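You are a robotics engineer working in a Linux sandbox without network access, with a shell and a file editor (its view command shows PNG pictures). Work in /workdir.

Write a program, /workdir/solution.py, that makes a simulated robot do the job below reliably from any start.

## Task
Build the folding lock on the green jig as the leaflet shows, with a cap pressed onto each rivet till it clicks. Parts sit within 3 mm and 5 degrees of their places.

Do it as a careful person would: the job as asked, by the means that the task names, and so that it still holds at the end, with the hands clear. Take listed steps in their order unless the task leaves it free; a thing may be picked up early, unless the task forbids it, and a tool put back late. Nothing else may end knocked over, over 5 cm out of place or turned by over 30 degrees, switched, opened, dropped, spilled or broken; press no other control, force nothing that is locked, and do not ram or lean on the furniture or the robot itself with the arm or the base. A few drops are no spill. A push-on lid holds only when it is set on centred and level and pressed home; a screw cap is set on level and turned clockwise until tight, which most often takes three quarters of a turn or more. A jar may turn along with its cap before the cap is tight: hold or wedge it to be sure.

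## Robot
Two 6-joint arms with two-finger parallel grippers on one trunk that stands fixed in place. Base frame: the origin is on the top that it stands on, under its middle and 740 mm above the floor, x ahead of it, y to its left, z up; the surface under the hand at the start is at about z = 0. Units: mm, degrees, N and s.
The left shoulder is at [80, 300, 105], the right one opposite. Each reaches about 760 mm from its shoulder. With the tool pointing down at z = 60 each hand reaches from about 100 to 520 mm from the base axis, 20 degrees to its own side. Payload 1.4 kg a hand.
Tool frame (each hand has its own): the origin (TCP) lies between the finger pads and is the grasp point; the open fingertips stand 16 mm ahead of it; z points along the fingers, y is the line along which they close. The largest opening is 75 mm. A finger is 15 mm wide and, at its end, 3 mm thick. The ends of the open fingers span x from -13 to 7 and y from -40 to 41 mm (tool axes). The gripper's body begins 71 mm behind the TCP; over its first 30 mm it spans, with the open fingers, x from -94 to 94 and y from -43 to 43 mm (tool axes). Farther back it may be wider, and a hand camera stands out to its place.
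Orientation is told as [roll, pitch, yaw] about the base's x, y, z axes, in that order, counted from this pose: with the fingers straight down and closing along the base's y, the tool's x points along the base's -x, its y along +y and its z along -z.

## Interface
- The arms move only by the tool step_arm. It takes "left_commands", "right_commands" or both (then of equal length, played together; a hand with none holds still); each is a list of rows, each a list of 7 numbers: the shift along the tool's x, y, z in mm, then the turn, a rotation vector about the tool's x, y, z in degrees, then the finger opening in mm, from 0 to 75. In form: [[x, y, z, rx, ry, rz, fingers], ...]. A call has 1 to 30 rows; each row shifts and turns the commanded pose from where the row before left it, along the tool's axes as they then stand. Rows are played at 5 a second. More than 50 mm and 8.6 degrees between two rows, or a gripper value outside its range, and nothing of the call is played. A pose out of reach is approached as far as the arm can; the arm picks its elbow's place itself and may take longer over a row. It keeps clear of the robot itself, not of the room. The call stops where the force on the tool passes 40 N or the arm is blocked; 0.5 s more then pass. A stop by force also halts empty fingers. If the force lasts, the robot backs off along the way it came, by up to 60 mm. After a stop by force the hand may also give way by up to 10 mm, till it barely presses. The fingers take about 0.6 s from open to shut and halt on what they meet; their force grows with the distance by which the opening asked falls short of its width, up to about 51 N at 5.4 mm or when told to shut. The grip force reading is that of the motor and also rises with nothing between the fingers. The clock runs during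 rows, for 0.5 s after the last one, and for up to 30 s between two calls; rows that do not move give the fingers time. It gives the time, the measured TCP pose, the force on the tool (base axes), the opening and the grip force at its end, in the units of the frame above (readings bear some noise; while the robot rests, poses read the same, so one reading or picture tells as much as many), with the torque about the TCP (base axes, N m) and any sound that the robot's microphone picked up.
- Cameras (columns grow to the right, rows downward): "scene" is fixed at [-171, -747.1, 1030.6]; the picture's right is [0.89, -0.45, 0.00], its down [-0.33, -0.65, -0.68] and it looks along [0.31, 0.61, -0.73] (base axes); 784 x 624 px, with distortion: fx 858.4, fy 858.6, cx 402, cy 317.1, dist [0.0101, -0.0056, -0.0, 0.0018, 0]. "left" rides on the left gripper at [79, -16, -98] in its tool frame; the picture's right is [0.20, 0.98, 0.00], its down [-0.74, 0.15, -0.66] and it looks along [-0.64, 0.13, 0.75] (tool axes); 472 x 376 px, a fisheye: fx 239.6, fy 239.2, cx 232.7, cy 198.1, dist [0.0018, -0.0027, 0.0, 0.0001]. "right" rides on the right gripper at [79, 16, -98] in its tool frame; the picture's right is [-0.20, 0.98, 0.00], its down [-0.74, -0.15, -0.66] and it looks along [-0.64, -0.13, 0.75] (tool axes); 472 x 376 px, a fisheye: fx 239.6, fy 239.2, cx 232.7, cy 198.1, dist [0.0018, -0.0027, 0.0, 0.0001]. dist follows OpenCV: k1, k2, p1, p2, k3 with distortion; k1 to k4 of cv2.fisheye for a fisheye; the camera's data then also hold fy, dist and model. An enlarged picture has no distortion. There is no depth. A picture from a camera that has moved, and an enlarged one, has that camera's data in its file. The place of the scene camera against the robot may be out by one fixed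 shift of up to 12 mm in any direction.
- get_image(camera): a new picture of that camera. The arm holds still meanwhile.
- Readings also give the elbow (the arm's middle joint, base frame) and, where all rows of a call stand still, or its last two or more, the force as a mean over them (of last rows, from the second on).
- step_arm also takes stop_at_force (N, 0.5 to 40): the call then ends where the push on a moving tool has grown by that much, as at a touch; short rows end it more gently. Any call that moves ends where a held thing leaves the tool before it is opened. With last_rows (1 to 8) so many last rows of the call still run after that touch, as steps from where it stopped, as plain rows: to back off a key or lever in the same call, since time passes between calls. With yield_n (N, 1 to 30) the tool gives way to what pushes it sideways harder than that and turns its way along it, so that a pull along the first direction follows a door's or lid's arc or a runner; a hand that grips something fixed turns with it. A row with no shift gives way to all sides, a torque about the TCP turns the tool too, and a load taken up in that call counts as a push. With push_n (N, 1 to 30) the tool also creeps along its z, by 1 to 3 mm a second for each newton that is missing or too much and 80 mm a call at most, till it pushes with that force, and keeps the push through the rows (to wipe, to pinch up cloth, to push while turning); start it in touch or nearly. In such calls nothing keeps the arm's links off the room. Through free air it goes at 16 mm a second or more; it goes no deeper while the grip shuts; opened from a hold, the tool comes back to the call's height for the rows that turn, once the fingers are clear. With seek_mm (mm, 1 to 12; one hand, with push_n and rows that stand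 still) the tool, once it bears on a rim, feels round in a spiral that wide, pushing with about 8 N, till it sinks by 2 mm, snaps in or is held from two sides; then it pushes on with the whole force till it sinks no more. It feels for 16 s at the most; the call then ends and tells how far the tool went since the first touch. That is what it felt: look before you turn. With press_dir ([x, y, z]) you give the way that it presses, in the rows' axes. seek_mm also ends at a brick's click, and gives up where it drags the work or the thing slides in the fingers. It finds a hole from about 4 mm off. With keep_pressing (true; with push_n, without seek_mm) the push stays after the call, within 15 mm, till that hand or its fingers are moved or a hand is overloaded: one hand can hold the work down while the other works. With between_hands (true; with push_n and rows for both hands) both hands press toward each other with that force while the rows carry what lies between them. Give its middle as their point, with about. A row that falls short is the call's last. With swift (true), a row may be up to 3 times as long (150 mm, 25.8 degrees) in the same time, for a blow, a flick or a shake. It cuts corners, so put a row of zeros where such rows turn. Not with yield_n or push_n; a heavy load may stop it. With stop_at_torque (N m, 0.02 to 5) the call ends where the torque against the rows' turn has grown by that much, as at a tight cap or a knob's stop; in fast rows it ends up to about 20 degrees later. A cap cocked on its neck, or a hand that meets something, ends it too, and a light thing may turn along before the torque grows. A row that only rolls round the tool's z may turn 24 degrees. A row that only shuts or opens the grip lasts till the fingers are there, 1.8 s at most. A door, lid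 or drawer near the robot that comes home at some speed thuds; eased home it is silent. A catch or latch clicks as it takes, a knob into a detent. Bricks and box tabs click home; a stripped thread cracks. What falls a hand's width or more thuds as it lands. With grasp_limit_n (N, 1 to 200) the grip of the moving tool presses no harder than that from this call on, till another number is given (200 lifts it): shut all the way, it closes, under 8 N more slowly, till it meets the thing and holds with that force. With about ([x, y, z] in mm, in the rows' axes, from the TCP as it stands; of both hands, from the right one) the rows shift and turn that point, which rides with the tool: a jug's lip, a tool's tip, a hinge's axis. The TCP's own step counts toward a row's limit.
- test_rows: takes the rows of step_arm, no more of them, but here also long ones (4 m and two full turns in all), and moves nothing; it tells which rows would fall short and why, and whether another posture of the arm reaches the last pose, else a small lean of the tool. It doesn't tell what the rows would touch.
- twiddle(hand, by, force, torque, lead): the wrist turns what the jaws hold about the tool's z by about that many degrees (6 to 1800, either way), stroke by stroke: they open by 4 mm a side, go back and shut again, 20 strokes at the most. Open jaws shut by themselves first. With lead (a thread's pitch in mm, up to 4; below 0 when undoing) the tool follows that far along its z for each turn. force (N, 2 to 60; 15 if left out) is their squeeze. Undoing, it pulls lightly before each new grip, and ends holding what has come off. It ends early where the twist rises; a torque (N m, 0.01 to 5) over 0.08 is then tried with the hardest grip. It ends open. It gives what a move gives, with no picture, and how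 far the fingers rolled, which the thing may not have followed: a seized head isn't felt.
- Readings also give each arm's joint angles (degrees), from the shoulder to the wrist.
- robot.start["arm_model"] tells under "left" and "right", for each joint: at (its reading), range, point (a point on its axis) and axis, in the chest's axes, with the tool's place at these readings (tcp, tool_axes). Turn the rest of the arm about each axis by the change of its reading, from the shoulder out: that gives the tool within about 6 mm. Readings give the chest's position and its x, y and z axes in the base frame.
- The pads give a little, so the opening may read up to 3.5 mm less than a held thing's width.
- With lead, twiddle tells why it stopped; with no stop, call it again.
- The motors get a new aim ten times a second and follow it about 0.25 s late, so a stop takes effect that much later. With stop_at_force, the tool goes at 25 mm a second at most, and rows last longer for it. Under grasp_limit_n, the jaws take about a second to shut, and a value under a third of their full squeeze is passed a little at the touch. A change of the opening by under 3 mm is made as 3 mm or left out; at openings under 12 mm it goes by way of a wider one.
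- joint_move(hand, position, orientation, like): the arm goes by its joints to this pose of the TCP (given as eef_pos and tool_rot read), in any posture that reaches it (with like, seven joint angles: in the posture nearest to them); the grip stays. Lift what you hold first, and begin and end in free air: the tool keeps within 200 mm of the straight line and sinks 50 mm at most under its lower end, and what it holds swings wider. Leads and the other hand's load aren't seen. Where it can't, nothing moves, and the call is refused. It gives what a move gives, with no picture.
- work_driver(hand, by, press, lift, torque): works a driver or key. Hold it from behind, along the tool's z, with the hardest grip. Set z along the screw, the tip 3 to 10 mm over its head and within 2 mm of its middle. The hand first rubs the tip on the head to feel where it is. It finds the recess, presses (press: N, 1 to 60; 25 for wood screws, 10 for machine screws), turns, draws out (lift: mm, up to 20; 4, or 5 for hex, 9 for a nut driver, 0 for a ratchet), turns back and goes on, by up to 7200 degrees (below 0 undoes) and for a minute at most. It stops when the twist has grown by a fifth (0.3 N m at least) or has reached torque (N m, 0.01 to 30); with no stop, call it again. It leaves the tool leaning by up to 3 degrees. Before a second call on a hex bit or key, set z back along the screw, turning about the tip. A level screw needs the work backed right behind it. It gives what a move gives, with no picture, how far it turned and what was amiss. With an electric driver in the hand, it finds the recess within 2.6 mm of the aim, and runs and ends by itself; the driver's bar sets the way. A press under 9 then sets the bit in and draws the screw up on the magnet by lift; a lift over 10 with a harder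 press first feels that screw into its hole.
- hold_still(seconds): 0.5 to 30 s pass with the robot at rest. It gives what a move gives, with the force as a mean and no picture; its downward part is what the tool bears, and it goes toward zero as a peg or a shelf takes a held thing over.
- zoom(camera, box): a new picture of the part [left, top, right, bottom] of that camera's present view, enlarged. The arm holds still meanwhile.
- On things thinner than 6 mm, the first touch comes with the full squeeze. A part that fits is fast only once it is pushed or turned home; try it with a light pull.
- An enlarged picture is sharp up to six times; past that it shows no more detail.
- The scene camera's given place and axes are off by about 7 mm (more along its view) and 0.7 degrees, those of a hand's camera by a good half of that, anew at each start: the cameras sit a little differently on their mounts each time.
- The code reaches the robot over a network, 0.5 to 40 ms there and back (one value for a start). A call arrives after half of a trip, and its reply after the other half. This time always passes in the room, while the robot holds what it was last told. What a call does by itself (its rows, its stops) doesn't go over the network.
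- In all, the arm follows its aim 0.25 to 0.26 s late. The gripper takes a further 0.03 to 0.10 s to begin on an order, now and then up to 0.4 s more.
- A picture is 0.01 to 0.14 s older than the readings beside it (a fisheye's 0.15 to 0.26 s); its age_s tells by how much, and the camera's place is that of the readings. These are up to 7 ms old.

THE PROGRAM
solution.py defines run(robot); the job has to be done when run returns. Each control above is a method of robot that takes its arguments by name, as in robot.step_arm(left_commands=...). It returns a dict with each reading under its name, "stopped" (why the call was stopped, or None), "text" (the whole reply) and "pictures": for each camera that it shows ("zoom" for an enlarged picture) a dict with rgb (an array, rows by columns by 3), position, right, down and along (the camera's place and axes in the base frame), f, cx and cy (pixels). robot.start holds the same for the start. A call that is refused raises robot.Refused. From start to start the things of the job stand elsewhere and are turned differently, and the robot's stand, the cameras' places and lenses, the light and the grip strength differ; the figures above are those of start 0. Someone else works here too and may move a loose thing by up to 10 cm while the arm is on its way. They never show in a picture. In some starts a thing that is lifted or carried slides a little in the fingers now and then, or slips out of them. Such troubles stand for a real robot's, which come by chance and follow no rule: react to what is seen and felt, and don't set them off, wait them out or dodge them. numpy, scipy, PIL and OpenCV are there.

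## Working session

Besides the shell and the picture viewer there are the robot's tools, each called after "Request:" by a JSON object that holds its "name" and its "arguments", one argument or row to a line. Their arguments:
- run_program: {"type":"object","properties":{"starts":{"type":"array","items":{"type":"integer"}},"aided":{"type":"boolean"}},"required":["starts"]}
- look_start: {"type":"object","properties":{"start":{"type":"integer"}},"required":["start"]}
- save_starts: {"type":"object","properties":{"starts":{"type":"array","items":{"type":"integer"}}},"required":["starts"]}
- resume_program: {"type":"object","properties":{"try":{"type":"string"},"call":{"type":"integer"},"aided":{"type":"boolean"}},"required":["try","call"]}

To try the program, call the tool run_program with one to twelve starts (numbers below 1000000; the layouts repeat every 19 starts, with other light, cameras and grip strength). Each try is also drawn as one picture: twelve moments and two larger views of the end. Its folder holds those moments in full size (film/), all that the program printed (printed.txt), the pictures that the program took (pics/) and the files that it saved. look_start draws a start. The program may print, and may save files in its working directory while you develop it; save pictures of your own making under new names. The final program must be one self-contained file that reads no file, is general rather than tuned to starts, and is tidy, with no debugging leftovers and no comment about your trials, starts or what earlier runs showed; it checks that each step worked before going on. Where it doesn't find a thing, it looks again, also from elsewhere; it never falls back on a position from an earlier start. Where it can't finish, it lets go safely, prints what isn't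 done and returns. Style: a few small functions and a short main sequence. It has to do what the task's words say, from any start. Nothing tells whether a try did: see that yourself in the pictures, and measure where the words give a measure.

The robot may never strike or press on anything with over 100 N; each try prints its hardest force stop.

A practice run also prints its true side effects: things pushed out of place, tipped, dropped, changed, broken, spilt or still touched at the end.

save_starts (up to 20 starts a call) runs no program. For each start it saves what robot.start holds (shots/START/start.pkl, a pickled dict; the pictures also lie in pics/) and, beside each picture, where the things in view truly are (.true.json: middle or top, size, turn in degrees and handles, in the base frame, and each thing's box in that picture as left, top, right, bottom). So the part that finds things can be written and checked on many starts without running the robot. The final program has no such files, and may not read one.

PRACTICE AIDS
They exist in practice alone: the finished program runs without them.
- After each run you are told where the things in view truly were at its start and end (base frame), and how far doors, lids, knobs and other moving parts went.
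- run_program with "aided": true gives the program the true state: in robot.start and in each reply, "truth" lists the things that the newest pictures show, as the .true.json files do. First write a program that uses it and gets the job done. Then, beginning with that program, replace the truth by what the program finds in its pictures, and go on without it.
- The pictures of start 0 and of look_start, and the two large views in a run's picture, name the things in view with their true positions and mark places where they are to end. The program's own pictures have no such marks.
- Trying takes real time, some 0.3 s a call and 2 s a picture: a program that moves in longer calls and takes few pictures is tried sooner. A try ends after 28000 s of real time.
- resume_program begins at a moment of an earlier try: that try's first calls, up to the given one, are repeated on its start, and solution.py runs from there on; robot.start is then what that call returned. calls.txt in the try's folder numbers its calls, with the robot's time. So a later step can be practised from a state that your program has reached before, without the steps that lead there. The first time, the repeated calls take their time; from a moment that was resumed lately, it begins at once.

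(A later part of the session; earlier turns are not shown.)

```bash
cd /workdir && ls && wc -l src/*.py && cat build.sh && cat src/p1_geom.py src/p2_shapes.py src/p3_vision.py
```

```text
an1.py
an2.py
an3.py
an4.py
an4b.py
an5.py
build.sh
dev
mont.py
pics
runs
shots
showlog.py
solution.py
src
start0
tmp
  119 src/p1_geom.py
  211 src/p2_shapes.py
  198 src/p3_vision.py
  160 src/p4_arm.py
  111 src/p5_survey.py
  196 src/p6_bench.py
  236 src/p7_scan.py
  104 src/p8_plan.py
  329 src/p9_work.py
 1664 total
#!/bin/bash
# build.sh [run call] : development build
cd /workdir
R=None; [ -n "$1" ] && R="('$1',$2)"
(cat src/p*.py dev/log.py; echo "RESUME=$R;MISHAPS=${MISHAPS:-3};UNTIL=${UNTIL:-99};DROPS=${DROPS:-0};SEED=${SEED:-0}"; cat dev/dbg.py; [ -n "$EXTRA" ] && echo "$EXTRA") > solution.py; python3 -c "import solution"
"""Builds the folding lock on its jig. Poses are 4 x 4 matrices; units are mm, degrees and N."""
from contextlib import suppress
from copy import copy
from dataclasses import dataclass
from functools import lru_cache

import cv2
import numpy as np
from scipy.optimize import least_squares
from scipy.spatial import ConvexHull, cKDTree
from scipy.spatial.transform import Rotation

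# ---------------------------------------------------------------- poses and kinematics

X, Y, Z = 0, 1, 2
inv = np.linalg.inv
norm = np.linalg.norm


def shift(x=0.0, y=0.0, z=0.0):
    xyz = np.stack(np.broadcast_arrays(x, y, z), -1)
    pose = np.tile(np.eye(4), xyz.shape[:-1] + (1, 1))
    pose[..., :3, 3] = xyz
    return pose


def turn(axis, degrees):
    angle = np.radians(degrees)
    i, j = (axis + 1) % 3, (axis + 2) % 3
    pose = np.tile(np.eye(4), np.shape(angle) + (1, 1))
    pose[..., i, i] = pose[..., j, j] = np.cos(angle)
    pose[..., j, i], pose[..., i, j] = np.sin(angle), -np.sin(angle)
    return pose


def motion(step):
    """The pose for a step of three shifts and a rotation vector."""
    pose = shift(*step[:3])
    pose[:3, :3] = Rotation.from_rotvec(step[3:6], degrees=True).as_matrix()
    return pose


def step_between(a, b):
    """The step, along a's own axes, that leads from pose a to pose b."""
    d = inv(a) @ b
    return np.concatenate([d[..., :3, 3], Rotation.from_matrix(d[..., :3, :3]).as_rotvec(degrees=True)], -1)


def carry(pose, points):
    return np.asarray(points, float) @ np.swapaxes(pose[..., :3, :3], -1, -2) + (
        pose[..., None, :3, 3] if pose.ndim > 2 else pose[:3, 3])


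def heading(vector):
    return np.degrees(np.arctan2(vector[..., 1], vector[..., 0]))


def angle_between(a, b):
    return np.degrees(np.arccos(np.clip(np.sum(a * b, -1), -1, 1)))


DOWN = turn(Y, 180)
SHOULDER = {"left": np.array([60.0, 300, 105]), "right": np.array([60.0, -300, 105])}
JOINTS = [((0, 0, 0), Z, 0), ((20, 0, 0), Y, 0), ((0, 0, 264), Y, -90),
          ((245, 0, 60), Y, -90), ((0, 0, -74), X, 0), ((0, 0, 0), Z, 0)]
WRIST_TO_TCP = np.array([44, 0, 166.3])
LIMITS = np.array([[-103, 103], [-88, 118], [2, 175], [-88, 88], [-88, 88], [-118, 118]])
STIFFNESS = np.array([80, 80, 80, 20, 10, 10.0])  # N m per radian
MASSES = [(1.5, 1, (0, 0, 132)), (1.0, 2, (122, 0, 30)), (0.47, 3, (0, 0, -37)),
          (0.4, 4, (0, 0, 0)), (0.7, 5, (0, 0, -65))]  # kg, joint, place


def chain(hand, q):
    """The frames of the six joints and of the tool."""
    frames = [shift(*SHOULDER[hand])]
    for (offset, axis, zero), angle in zip(JOINTS, np.moveaxis(q, -1, 0)):
        frames.append(frames[-1] @ shift(*offset) @ turn(axis, angle + zero))
    return frames[1:] + [frames[-1] @ DOWN @ shift(*WRIST_TO_TCP)]


def tool_of(hand, q):
    return chain(hand, q)[-1]


def joints_of(hand, tool):
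    """Inverse kinematics with the elbow up; NaN where the pose is out of reach."""
    wrist = tool[..., :3, 3] - tool[..., :3, :3] @ WRIST_TO_TCP - SHOULDER[hand]
    swing = heading(wrist)
    m = turn(Z, -swing) @ tool @ DOWN
    pitch = np.arctan2(m[..., 0, 2], m[..., 2, 2])
    x = np.hypot(wrist[..., 0], wrist[..., 1]) - 20 + 74 * np.sin(pitch)
    z = wrist[..., 2] + 74 * np.cos(pitch)
    upper, fore, span = 264, np.hypot(245, 60), np.hypot(x, z)
    with np.errstate(invalid="ignore"):
        lift = np.arctan2(x, z) - np.arccos((upper ** 2 + span ** 2 - fore ** 2) / (2 * upper * span))
        elbow = np.arccos((span ** 2 - upper ** 2 - fore ** 2) / (2 * upper * fore)) + np.arctan2(60, 245)
    return np.degrees(np.stack([np.radians(swing), lift, elbow, pitch + np.pi - lift - elbow,
                                -np.arcsin(np.clip(m[..., 1, 2], -1, 1)), np.arctan2(m[..., 1, 0], m[..., 1, 1])], -1))


def joint_room(hand, q):
    """Degrees left to the nearest joint limit, to the stretched elbow, or till the forearm meets the trunk."""
    elbow, wrist, hand_root = (frame[..., :2, 3] for frame in chain(hand, q)[2:5])
    apart = norm([*np.linspace(elbow, wrist, 4), hand_root], axis=-1).min(0)
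    room = np.minimum(q - LIMITS[:, 0], LIMITS[:, 1] - q).min(-1)
    return np.nan_to_num(np.min([room, (q[..., 2] - 25) / 2, (apart - 105) / 4], 0), nan=-90)


def torques(frames, point, force, last=5):
    """The joint torques in N m from a force at a point that rides on the joint `last`."""
    return np.stack([(j <= last) * np.sum(frames[j][..., :3, axis] * np.cross(point - frames[j][..., :3, 3], force), -1)
                     for j, (_, axis, _) in enumerate(JOINTS)], -1) / 1000


def weight_torques(hand, q):
    frames = chain(hand, q)
    return sum(torques(frames, (frames[j] @ [*place, 1])[..., :3], [0, 0, -9.81 * kg], j) for kg, j, place in MASSES)


# ---------------------------------------------------------------- shapes of the things

def circle(radius, x=0.0, y=0.0, start=0, sweep=360, count=24):
    a = np.radians(start + np.linspace(0, sweep, count + 1))
    return np.c_[x + radius * np.cos(a), y + radius * np.sin(a)]


def outline(x0, x1, half, r0, r1):
    """A closed rectangle about the x axis, with corner radii r0 at x0 and r1 at x1."""
    corners = [(r1, x1 - r1, half - r1), (r0, x0 + r0, half - r0), (r0, x0 + r0, r0 - half), (r1, x1 - r1, r1 - half)]
    line = np.vstack([circle(r, x, y, 90 * i, 90, 6) for i, (r, x, y) in enumerate(corners)])
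    return np.vstack([line, line[:1]])


def at_height(line, z):
    return np.c_[line, np.full(len(line), z)]


def prism(line, z0, z1):
    return np.vstack([at_height(line, z0), at_height(line, z1)])


def rim(radius, z, x=0.0):
    return at_height(circle(radius, x), z)


def faces(corners, margin):
    """The planes of the convex hull of some corners, moved outward by a margin."""
    return np.unique(ConvexHull(corners).equations.round(5), axis=0) - [0, 0, 0, margin]


class Shape:
    """What a camera sees of a thing: sharp edges, the flanks of upright barrels or cones and the solids that hide them."""

    def __init__(self, edges, solids=(), barrels=(), spacing=1.0, margin=-0.15, shiny=False):
        points, tangents = [], []
        for line in edges:
            run = np.r_[0, np.cumsum(norm(np.diff(line, axis=0), axis=1))]
            marks = np.arange(spacing / 2, run[-1], spacing)
            before, here, after = (np.stack([np.interp(marks + d, run, c) for c in line.T], -1) for d in (-0.4, 0, 0.4))
            points.append(here)
            tangents.append((after - before) / norm(after - before, axis=1, keepdims=True))
        self.points, self.tangents = np.vstack(points), np.vstack(tangents)
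        self.flanks = np.array([(np.interp(z, (z0, z1), (r0, r1)), z, (r1 - r0) / (z1 - z0))
                                for (r0, z0), (r1, z1) in barrels for z in np.arange(z0 + 0.4, z1, spacing / np.hypot(1, (r1 - r0) / (z1 - z0)))]).reshape(-1, 3)
        self.sides = np.array([1, -1, 0.6, 0.35, 0.12, -0.12, -0.35, -0.6][:8 if shiny else 2])
        self.solids, self.hulls = solids, [faces(corners, margin) for corners in solids]
        self.corners = np.vstack([*solids, self.points])
        self.spacing, self.radius = spacing, norm(self.corners, axis=1).max()

    def edges(self, eye):
        """For an eye in the shape's frame: edge points, their tangents, and which are sharp and no mere streaks of shine."""
        flanks = self.flanks[abs(self.flanks[:, 0] + self.flanks[:, 2] * (eye[2] - self.flanks[:, 1])) < norm(eye[:2])]
        radius, z, slope = np.tile(flanks, (len(self.sides), 1)).T
        side = np.repeat(self.sides, len(flanks))
        a = np.radians(heading(eye)) + side * np.arccos((radius + slope * (eye[2] - z)) / norm(eye[:2]))
        return (np.vstack([self.points, np.c_[radius * np.cos(a), radius * np.sin(a), z]]),
                np.vstack([self.tangents, np.c_[slope * np.cos(a), slope * np.sin(a), np.ones(len(z))] / np.hypot(1, slope)[:, None]]),
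                np.r_[np.ones(len(self.points), bool), abs(side) == 1])

    def hides(self, points, eye):
        """Which points lie behind the shape, all in its own frame."""
        hidden = np.zeros(len(points), bool)
        for planes in self.hulls:
            depth = points @ planes[:, :3].T + planes[:, 3]
            fall = depth - (planes[:, :3] @ eye + planes[:, 3]) + 1e-9
            t = depth / fall
            hidden |= np.where(fall > 0, t, 0).max(1, initial=0) < np.where(fall < 0, t, 1).min(1, initial=1)
        return hidden


def lathe(profile):
    return np.vstack([rim(radius, z) for radius, z in profile])


def rivet_shape():
    rims = [(8, 0.45), (8, 3.6), (5, 3.6), (5, 20.2), (5, 21.2), (5, 23.15), (3.4, 24.85)]
    return Shape([rim(*r) for r in rims], [lathe([(7.6, 0), *rims[:2]]), lathe(rims[2:])], [rims[:2], rims[2:4]], 0.8, shiny=True)


def cap_shape():
    rims = [(9, 0), (9, 10.65), (7.66, 12.6)]
    return Shape([rim(*r) for r in (rims[0], rims[2], (5.9, 0))], [lathe(rims)], [rims[:2], rims[1:]], 0.8)


def link_shape():
    """Along x, with the square end at +x."""
    side = outline(-75.1, 75.15, 11.9, 11.8, 5.9)
    holes = [rim(6.1, 7, x) for x in (-PITCH / 2, PITCH / 2)]
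    return Shape([at_height(side, 0.4), at_height(side, 6.6), *holes], [np.vstack([prism(side, 0.4, 6.6), prism(0.95 * side, 0, 7)])], spacing=1.5)


def head_shape():
    """Along x, with the tongue at +x."""
    body, tongue = outline(-39.2, 36, 19.6, 3, 3), outline(36, 72, 12, 0.01, 11.99)
    edges = [at_height(body, 1.9), at_height(body, 26.4), at_height(tongue, 17.5), rim(6.03, 17.5, 60), rim(8.95, 30.6, -19.3)]
    return Shape(edges, [np.vstack([prism(body, 1.9, 26.4), prism(0.9 * body, 0, 28)]), prism(tongue, 10.5, 17.5)], spacing=1.5)


def post_shape():
    rims = [(11, 0), (11, 10.5), (5, 10.5), (5, 21.5), (3.4, 23.15)]
    return Shape([rim(*r) for r in rims], [lathe(rims[:2]), lathe(rims[2:])], [rims[:2], rims[2:4]])


def slab(length, width, z0, z1, spacing, margin=-0.15):
    side = outline(-length / 2, length / 2, width / 2, 1, 1)
    return Shape([at_height(side, z0), at_height(side, z1)], [prism(side, z0, z1)], spacing=spacing, margin=margin)


def finger_shape(side, margin):
    front, tip, heel, back = (8.5, 1.3, -46), (5.4, -0.2, 15), (-5.2, -0.2, 15), (-62.2, 2.5, -51)
    nail, knee, top = (6.1, 2.6, 15), (6.2, 7.3, -12.6), (6.6, 19.7, -43)
    waist = [knee, (-23.7, 7.3, -12.6), (6.8, 0.5, -12.6), (-29, 0.9, -12.6)]
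    solids = [[tip, heel, nail, (-5.2, 2.6, 15), *waist],
              [*waist, front, back, top, (-47, 19.7, -43), (10, 25, -63), (10, 2, -63), (-72, 25, -63), (-72, 3, -63)]]
    edges = [[front, tip], [tip, heel], [heel, (-45.2, 1.7, -31.2)], [nail, knee], [knee, top]]
    return Shape(*([np.array(c) * [1, side, 1] for c in group] for group in (edges, solids)), margin=margin)


PITCH = np.hypot(40, 120)
BOARD = 14.0  # the height of the jig's top
PINS = np.array([(-72 + 40 * i, 60 * (-1) ** i, BOARD) for i in range(7)])  # six rings and the post
RING = Shape([rim(13, 2.7), rim(13, 0), rim(9.05, 2.7), rim(8.35, 1.9)],
             [lathe([(13, 0), (13, 1.9)])])
JIG = ([(RING, shift(*pin)) for pin in PINS[:6]] + [(post_shape(), shift(*PINS[6])), (slab(379, 169, 0.7, 13.3, 5), shift())]
       + [(slab(19.4, 4, 0, 3.8, 1.5), shift(-162, 60 + y, BOARD)) for y in (-23, 23)])
FINGERS = {margin: [finger_shape(side, margin) for side in (-1, 1)] for margin in (-0.05, 0.8, 9)}
PALM = slab(108, 140, -140, -60, 50)


def fingers(opening, margin=0.8):
    return [(shape, shift(y=side * opening / 2)) for shape, side in zip(FINGERS[margin], (-1, 1))]


def moved(pose, pieces):
    return [(shape, pose @ place) for shape, place in pieces]


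class Kind:
    """A sort of part. It is gripped across its y axis; each of `grips` is an x, a z, a range of pitches and a risk."""

    def __init__(self, name, shape, opening, widths, grips, tilts=(0,)):
        self.name, self.shape, self.pieces = name, shape, [(shape, np.eye(4))]
        self.opening, self.widths = opening, widths
        self.round = len(shape.flanks) > 0
        self.least_match = 0.22 if self.round else 0.42
        self.middle = (shape.corners.min(0) + shape.corners.max(0)) / 2 * [0, 0, 1]
        self.rests = [self.grounded(turn(Y, tilt) @ shift(*-self.middle), 0) for tilt in tilts]
        pad = DOWN @ shift(z=-12)
        ways = [(shift(x, 0, z) @ turn(Z, flip) @ turn(Y, pitch) @ pad, risk) for x, z, first, last, risk in grips
                for flip in ([0] if self.round else [0, 180]) for pitch in range(first, last + 1, 6)]
        self.grasps, self.risks = map(np.array, zip(*ways))
        self.spins = turn(Z, np.arange(0, 360, 15 if self.round else 360))

    def grounded(self, poses, level):
        """The poses moved up or down until the part touches that level."""
        return shift(z=level - carry(poses, self.shape.corners)[..., 2].min(-1)) @ poses

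    def lying(self, rest, yaws):
        """A way to lie, turned about the vertical; one yaw does for a round part on its end."""
        return turn(Z, np.array(yaws[:1] if self.round and abs(rest[2, 2]) > 0.99 else yaws)) @ rest


RIVET = Kind("rivet", rivet_shape(), 22, (6.5, 17), [(0, 14, -102, 48, 0), (0, 2, 72, 252, 4)], (0, 99))
CAP = Kind("cap", cap_shape(), 28, (15, 19), [(0, 7, -180, 174, 0)], (0, 90, 180))
LINK = Kind("link", link_shape(), 35, (21, 25), [(0, 5, -36, 36, 0), (-45, 5, -24, 24, 5), (45, 5, -24, 24, 5)])
HEAD = Kind("lock head", head_shape(), 54, (37, 41), [(0, 16, -48, 48, 0)])


@dataclass(eq=False)
class Part:
    kind: Kind
    pose: np.ndarray

    @property
    def piece(self):
        return self.kind.shape, self.pose

    @property
    def corners(self):
        return carry(self.pose, self.kind.shape.corners)

    @property
    def middle(self):
        return carry(self.pose, self.kind.middle)


@dataclass(eq=False)
class Slot(Part):
    """A part in its place on the jig."""
    name: str
    entry: float  # how far above that place it first meets its ring or its rivet
    pins: tuple

    def meets(self, other):
        return bool(set(self.pins) & set(other.pins))


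def link_slot(a):
    """From pin a to the next one, with the square end toward the lock head; every second link lies on top."""
    height = 3.5 + 7 * (a % 2)
    pose = shift(*(PINS[a] + PINS[a + 1]) / 2 + [0, 0, height]) @ turn(Z, heading(PINS[a] - PINS[a + 1]))
    return Slot(LINK, pose, f"link {a + 1}", 25 - height, (a, a + 1))


CAP_SLOTS = [Slot(CAP, shift(*PINS[a] + [0, 0, 17.5]), f"cap {a + 1}", 7.5, (a,)) for a in range(6)]
SLOTS = ([Slot(RIVET, shift(*PINS[a]), f"rivet {a + 1}", 2.7, (a,)) for a in range(6)]
         + [link_slot(a) for a in (0, 2, 4, 1, 3, 5)]
         + [Slot(HEAD, shift(*PINS[0] - [60, 0, 0]), "lock head", 14.5, (0,))] + CAP_SLOTS)


# ---------------------------------------------------------------- pictures and edge fitting

class View:
    """A picture, the pose of its camera, and the solids in front of it as (shape, pose)."""

    def __init__(self, picture, pose, solids=()):
        self.rgb, self.pose, self.solids = picture["rgb"], pose, list(solids)
        self.focal = np.array([picture["f"], picture.get("fy", picture["f"])])
        self.centre = np.array([picture["cx"], picture["cy"]])
        self.fisheye = picture["dist"] if picture.get("model") == "fisheye" else None

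    @property
    def eye(self):
        return self.pose[:3, 3]

    def project(self, points):
        c = (points - self.eye) @ self.pose[:3, :3]
        if self.fisheye is None:
            return c[..., :2] / np.maximum(c[..., 2:], 1e-3) * self.focal + self.centre
        r = norm(c[..., :2], axis=-1, keepdims=True) + 1e-9
        angle = np.arctan2(r, c[..., 2:])
        return c[..., :2] / r * angle * np.polyval([*self.fisheye[::-1], 1], angle ** 2) * self.focal + self.centre

    def sees(self, points, solids=(), border=5):
        pixels = self.project(points)
        seen = ((pixels > border) & (pixels < np.array(self.rgb.shape[1::-1]) - 1 - border)).all(-1)
        if self.fisheye is not None:
            seen &= norm(pixels - self.centre, axis=-1) < 235
        for shape, pose in [*self.solids, *solids]:
            back = inv(pose)
            seen[seen] = ~shape.hides(carry(back, points[seen]), carry(back, self.eye))
        return seen

    @lru_cache(9)
    def slope(self, blur):
        """The colour gradients along the columns and rows, and the level of their noise."""
        smooth = cv2.GaussianBlur(self.rgb.astype(np.float32), (0, 0), blur)
        du, dv = (cv2.Scharr(smooth, -1, *order, scale=1 / 32) for order in ((1, 0), (0, 1)))
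        return du, dv, max(2.5 * float(np.sqrt(np.median((du ** 2 + dv ** 2)[::3, ::3].sum(-1)))), 1 / blur)

    @lru_cache(12)
    def field(self, blur, spread):
        """Clear edges as complex numbers up to size 1, at twice the angle of their normals."""
        du, dv, noise = self.slope(blur)
        field = ((du + 1j * dv) ** 2).sum(-1) / ((du ** 2 + dv ** 2).sum(-1) + noise ** 2)
        parts = cv2.GaussianBlur(np.dstack([field.real, field.imag]), (0, 0), spread)
        return parts[..., 0] + 1j * parts[..., 1]


def closest(views, point, count):
    """The views that show a point from nearest by."""
    showing = [view for view in views if view.sees(point[None]).all()]
    return sorted(showing, key=lambda view: norm(view.eye[:2] - point[:2]))[:count]


def sample(image, pixels):
    pixels = pixels.astype(np.float32)
    return cv2.remap(image, pixels[..., 0], pixels[..., 1], cv2.INTER_LINEAR, borderMode=cv2.BORDER_REPLICATE)


class Edges:
    """The visible edges of rigidly joined pieces, given as (shape, pose in the whole), in one view."""

    def __init__(self, view, pieces, pose, around=()):
        self.view = view
        rows = []
        for shape, place in pieces:
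            points, tangents, sharp = shape.edges(carry(inv(pose @ place), view.eye))
            rows.append((carry(place, points), tangents @ place[:3, :3].T, sharp, np.full(len(points), shape.spacing)))
        columns = [np.concatenate(column) for column in zip(*rows)]
        seen = view.sees(carry(pose, columns[0]), moved(pose, pieces) + list(around))
        self.points, self.tangents, self.sharp, lengths = (column[seen] for column in columns)
        self.count, placed = seen.sum(), carry(pose, self.points)
        scales, pixels = view.focal[0] / norm(placed - view.eye, axis=1), view.project(placed)
        self.scale = np.median(scales) if self.count else 1
        self.blur = float(np.clip(round(0.15 * self.scale * 2) / 2, 0.8, 1.5))
        crowd = cKDTree(pixels).query_ball_point(pixels, 1.3 * np.minimum(lengths, 1) * scales, return_length=True)
        self.lengths = lengths * np.minimum(1, 3 / crowd)  # edges that coincide in the picture count once

    def linear(self, pose):
        """Pixels, normals, and how the pixels follow a step of the pose."""
        def pixels_at(offset):
            return self.view.project(carry(pose, self.points + offset))
        pixels = pixels_at(0)
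        along = pixels_at(0.01 * self.tangents) - pixels
        normals = along[:, ::-1] * [1, -1] / (norm(along, axis=1, keepdims=True) + 1e-12)
        by_shift = np.stack([pixels_at(0.01 * axis) - pixels for axis in np.eye(3)], -1) / 0.01
        return pixels, normals, np.dstack([by_shift, np.radians(np.cross(self.points[:, None], by_shift))])

    def support(self, pose, steps, spread):
        """How well the picture bears out the edges after each of some steps of the pose."""
        every = 1 + self.count * len(steps) // 400000
        pixels, normals, jacobian, lengths = (a[::every] for a in (*self.linear(pose), self.lengths))
        field = self.view.field(self.blur, 1.5 ** round(np.log(max(0.5, spread * self.scale)) / np.log(1.5)))
        u, v = np.rint(pixels.T[:, None] + steps @ jacobian.transpose(1, 2, 0)).astype(int)
        values = field[np.clip(v, 0, field.shape[0] - 1), np.clip(u, 0, field.shape[1] - 1)]
        return (values @ (lengths * (normals[:, 0] - 1j * normals[:, 1]) ** 2)).real / np.sqrt(lengths.sum() / every)

    def measure(self, pose, reach):
        """Per edge point: the offset in pixels to the nearest clear edge, its clarity and the Jacobian."""
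        pixels, normals, jacobian = self.linear(pose)
        reach = max(1.5, reach * self.scale)
        offsets = np.linspace(-1.5 * reach, 1.5 * reach, 2 * int(min(3 * reach, 30)) + 1)
        du, dv, noise = self.view.slope(self.blur)
        du, dv = (sample(d, pixels[:, None] + offsets[:, None] * normals[:, None]) for d in (du, dv))
        nu, nv = normals[:, 0, None, None], normals[:, 1, None, None]
        across, along = ((du * nu + dv * nv) ** 2).sum(-1), ((du * nv - dv * nu) ** 2).sum(-1)
        clarity = np.maximum(0, across - 3 * along) / (across + noise ** 2)
        peak = np.zeros(across.shape, bool)
        peak[:, 1:-1] = (across[:, 1:-1] > across[:, :-2]) & (across[:, 1:-1] >= across[:, 2:])
        merit = peak * clarity * across ** 0.15 * np.exp(-0.5 * (offsets / reach) ** 2)
        rows, best = np.arange(self.count), np.clip(merit.argmax(1), 1, len(offsets) - 2)
        a, b, c = (np.sqrt(across[rows, best + k]) for k in (-1, 0, 1))
        found = offsets[best] + np.clip(0.5 * (c - a) / (2 * b - a - c + 1e-9), -1, 1) * (offsets[1] - offsets[0])
        clarity = np.where(self.sharp, (peak * clarity)[rows, best], clarity.mean(1))
        return found * self.sharp, clarity, np.einsum("ni,nik->nk", normals * self.sharp[:, None], jacobian)


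@dataclass
class Fit:
    pose: np.ndarray
    match: float = 0.0  # the share of the visible edges that was found, as a harmonic mean over their directions
    length: float = 0.0  # mm of visible edges
    surplus: float = 0.0  # mm of them that were found, beyond what chance would give

    @property
    def evidence(self):
        return (self.match - 0.15) * self.length


def base_axes(pose):
    """Turns a step along a pose's own axes into one along the axes of the views' frame."""
    return np.kron(np.eye(2), pose[:3, :3])


def edges_in(views, pieces, pose, around):
    return [edges for edges in (Edges(view, pieces, pose, around) for view in views) if edges.count > 3]


def search(views, pieces, poses, reaches, pitch, around=()):
    """Within three shifts and three turns of each of some poses, that which the views bear out most; the best first."""
    size = np.ptp(np.vstack([carry(place, shape.corners) for shape, place in pieces]), axis=0).max()
    pitches = np.repeat([pitch, np.degrees(2 * pitch / size)], 3)
    counts = np.rint(np.array(reaches) / pitches).astype(int)
    marks = np.indices(2 * counts + 1).reshape(6, -1).T - counts
    grid, best = marks[norm(marks[:, :3] / (counts[:3] + 0.5), axis=1) <= 1] * pitches, []
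    for pose in poses:
        steps, seen = grid @ base_axes(pose), edges_in(views, pieces, pose, around)
        support = sum((edges.support(pose, steps, 0.7 * pitch) for edges in seen), -1e-6 * norm(steps, axis=1))
        best.append((support.max(), pose @ motion(steps[support.argmax()])))
    return [pose for _, pose in sorted(best, key=lambda b: -b[0])]


def refine(views, pieces, pose, spread, prior=None, around=(), reach=1.0):
    """Fits the pose of some pieces to the edges in the views; it is thought to lie within `spread` of the prior."""
    prior, seen = pose if prior is None else prior, edges_in(views, pieces, pose, around)
    if not seen:
        return Fit(pose)
    holding = base_axes(prior).T @ np.diag(1 / np.square(spread)) @ base_axes(prior)
    scale = np.concatenate([np.full(edges.count, edges.scale) for edges in seen])
    for width in [*np.geomspace(reach, 0.2, 5), 0.2]:
        found, clarity, jacobian = (np.concatenate(a) for a in zip(*(edges.measure(pose, width) for edges in seen)))
        tolerance, sigma = np.maximum(0.8, 0.7 * width * scale), np.maximum(0.5, 0.12 * scale)
        step, away = np.zeros(6), step_between(prior, pose)
        for _ in range(4):
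            agreement = clarity / (1 + ((found - jacobian @ step) / tolerance) ** 2) ** 2
            weighted = jacobian.T * agreement / np.maximum(sigma, 0.5 * tolerance) ** 2 / 4
            step = np.linalg.solve(weighted @ jacobian + holding, weighted @ found - holding @ away)
        pose = pose @ motion(step)
    lengths = np.concatenate([edges.lengths for edges in seen])
    ways = np.concatenate([abs(edges.tangents).argmax(1) for edges in seen])
    close = clarity * np.exp(-0.5 * ((found - jacobian @ step) / np.maximum(0.8, 0.2 * scale)) ** 2)
    shares = np.bincount(ways, close * lengths)[ways] / np.bincount(ways, lengths)[ways]
    return Fit(pose, 1 / np.average(1 / (shares + 0.05), weights=lengths) - 0.05, lengths.sum(), (close - 0.15) @ lengths)


def find(views, pieces, poses, reaches, pitch, spread, around=(), tries=1, merit=lambda fit: fit.evidence):
    """A search followed by a coarse and a fine fit."""
    fits = []
    for prior in search(views, pieces, poses, reaches, pitch, around)[:tries]:
        pose = refine(views, pieces, prior, spread, prior, around, 1.3 * pitch).pose
        fits.append(refine(views, pieces, pose, spread, prior, around, 0.5 * pitch))
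    return max(fits, key=merit)


def track(views, pieces, pose, reach, spread, around=()):
    """The fit at a pose that is thought to hold, unless a search within `reach` finds a clearly better one."""
    fit = refine(views, pieces, refine(views, pieces, pose, spread, None, around).pose, spread, pose, around, 0.5)
    if fit.match > 0.6:
        return fit
    moving = np.flatnonzero(reach)
    starts = np.zeros((3 ** len(moving), 6))
    starts[:, moving] = np.indices([3] * len(moving)).reshape(len(moving), -1).T - 1
    poses = [pose @ motion(2 / 3 * step * reach @ base_axes(pose)) for step in starts]
    other = find(views, pieces, poses, np.divide(reach, 3), 1.0, spread, around, 6, lambda fit: fit.surplus)
    return other if other.surplus > 1.2 * fit.surplus else fit
```

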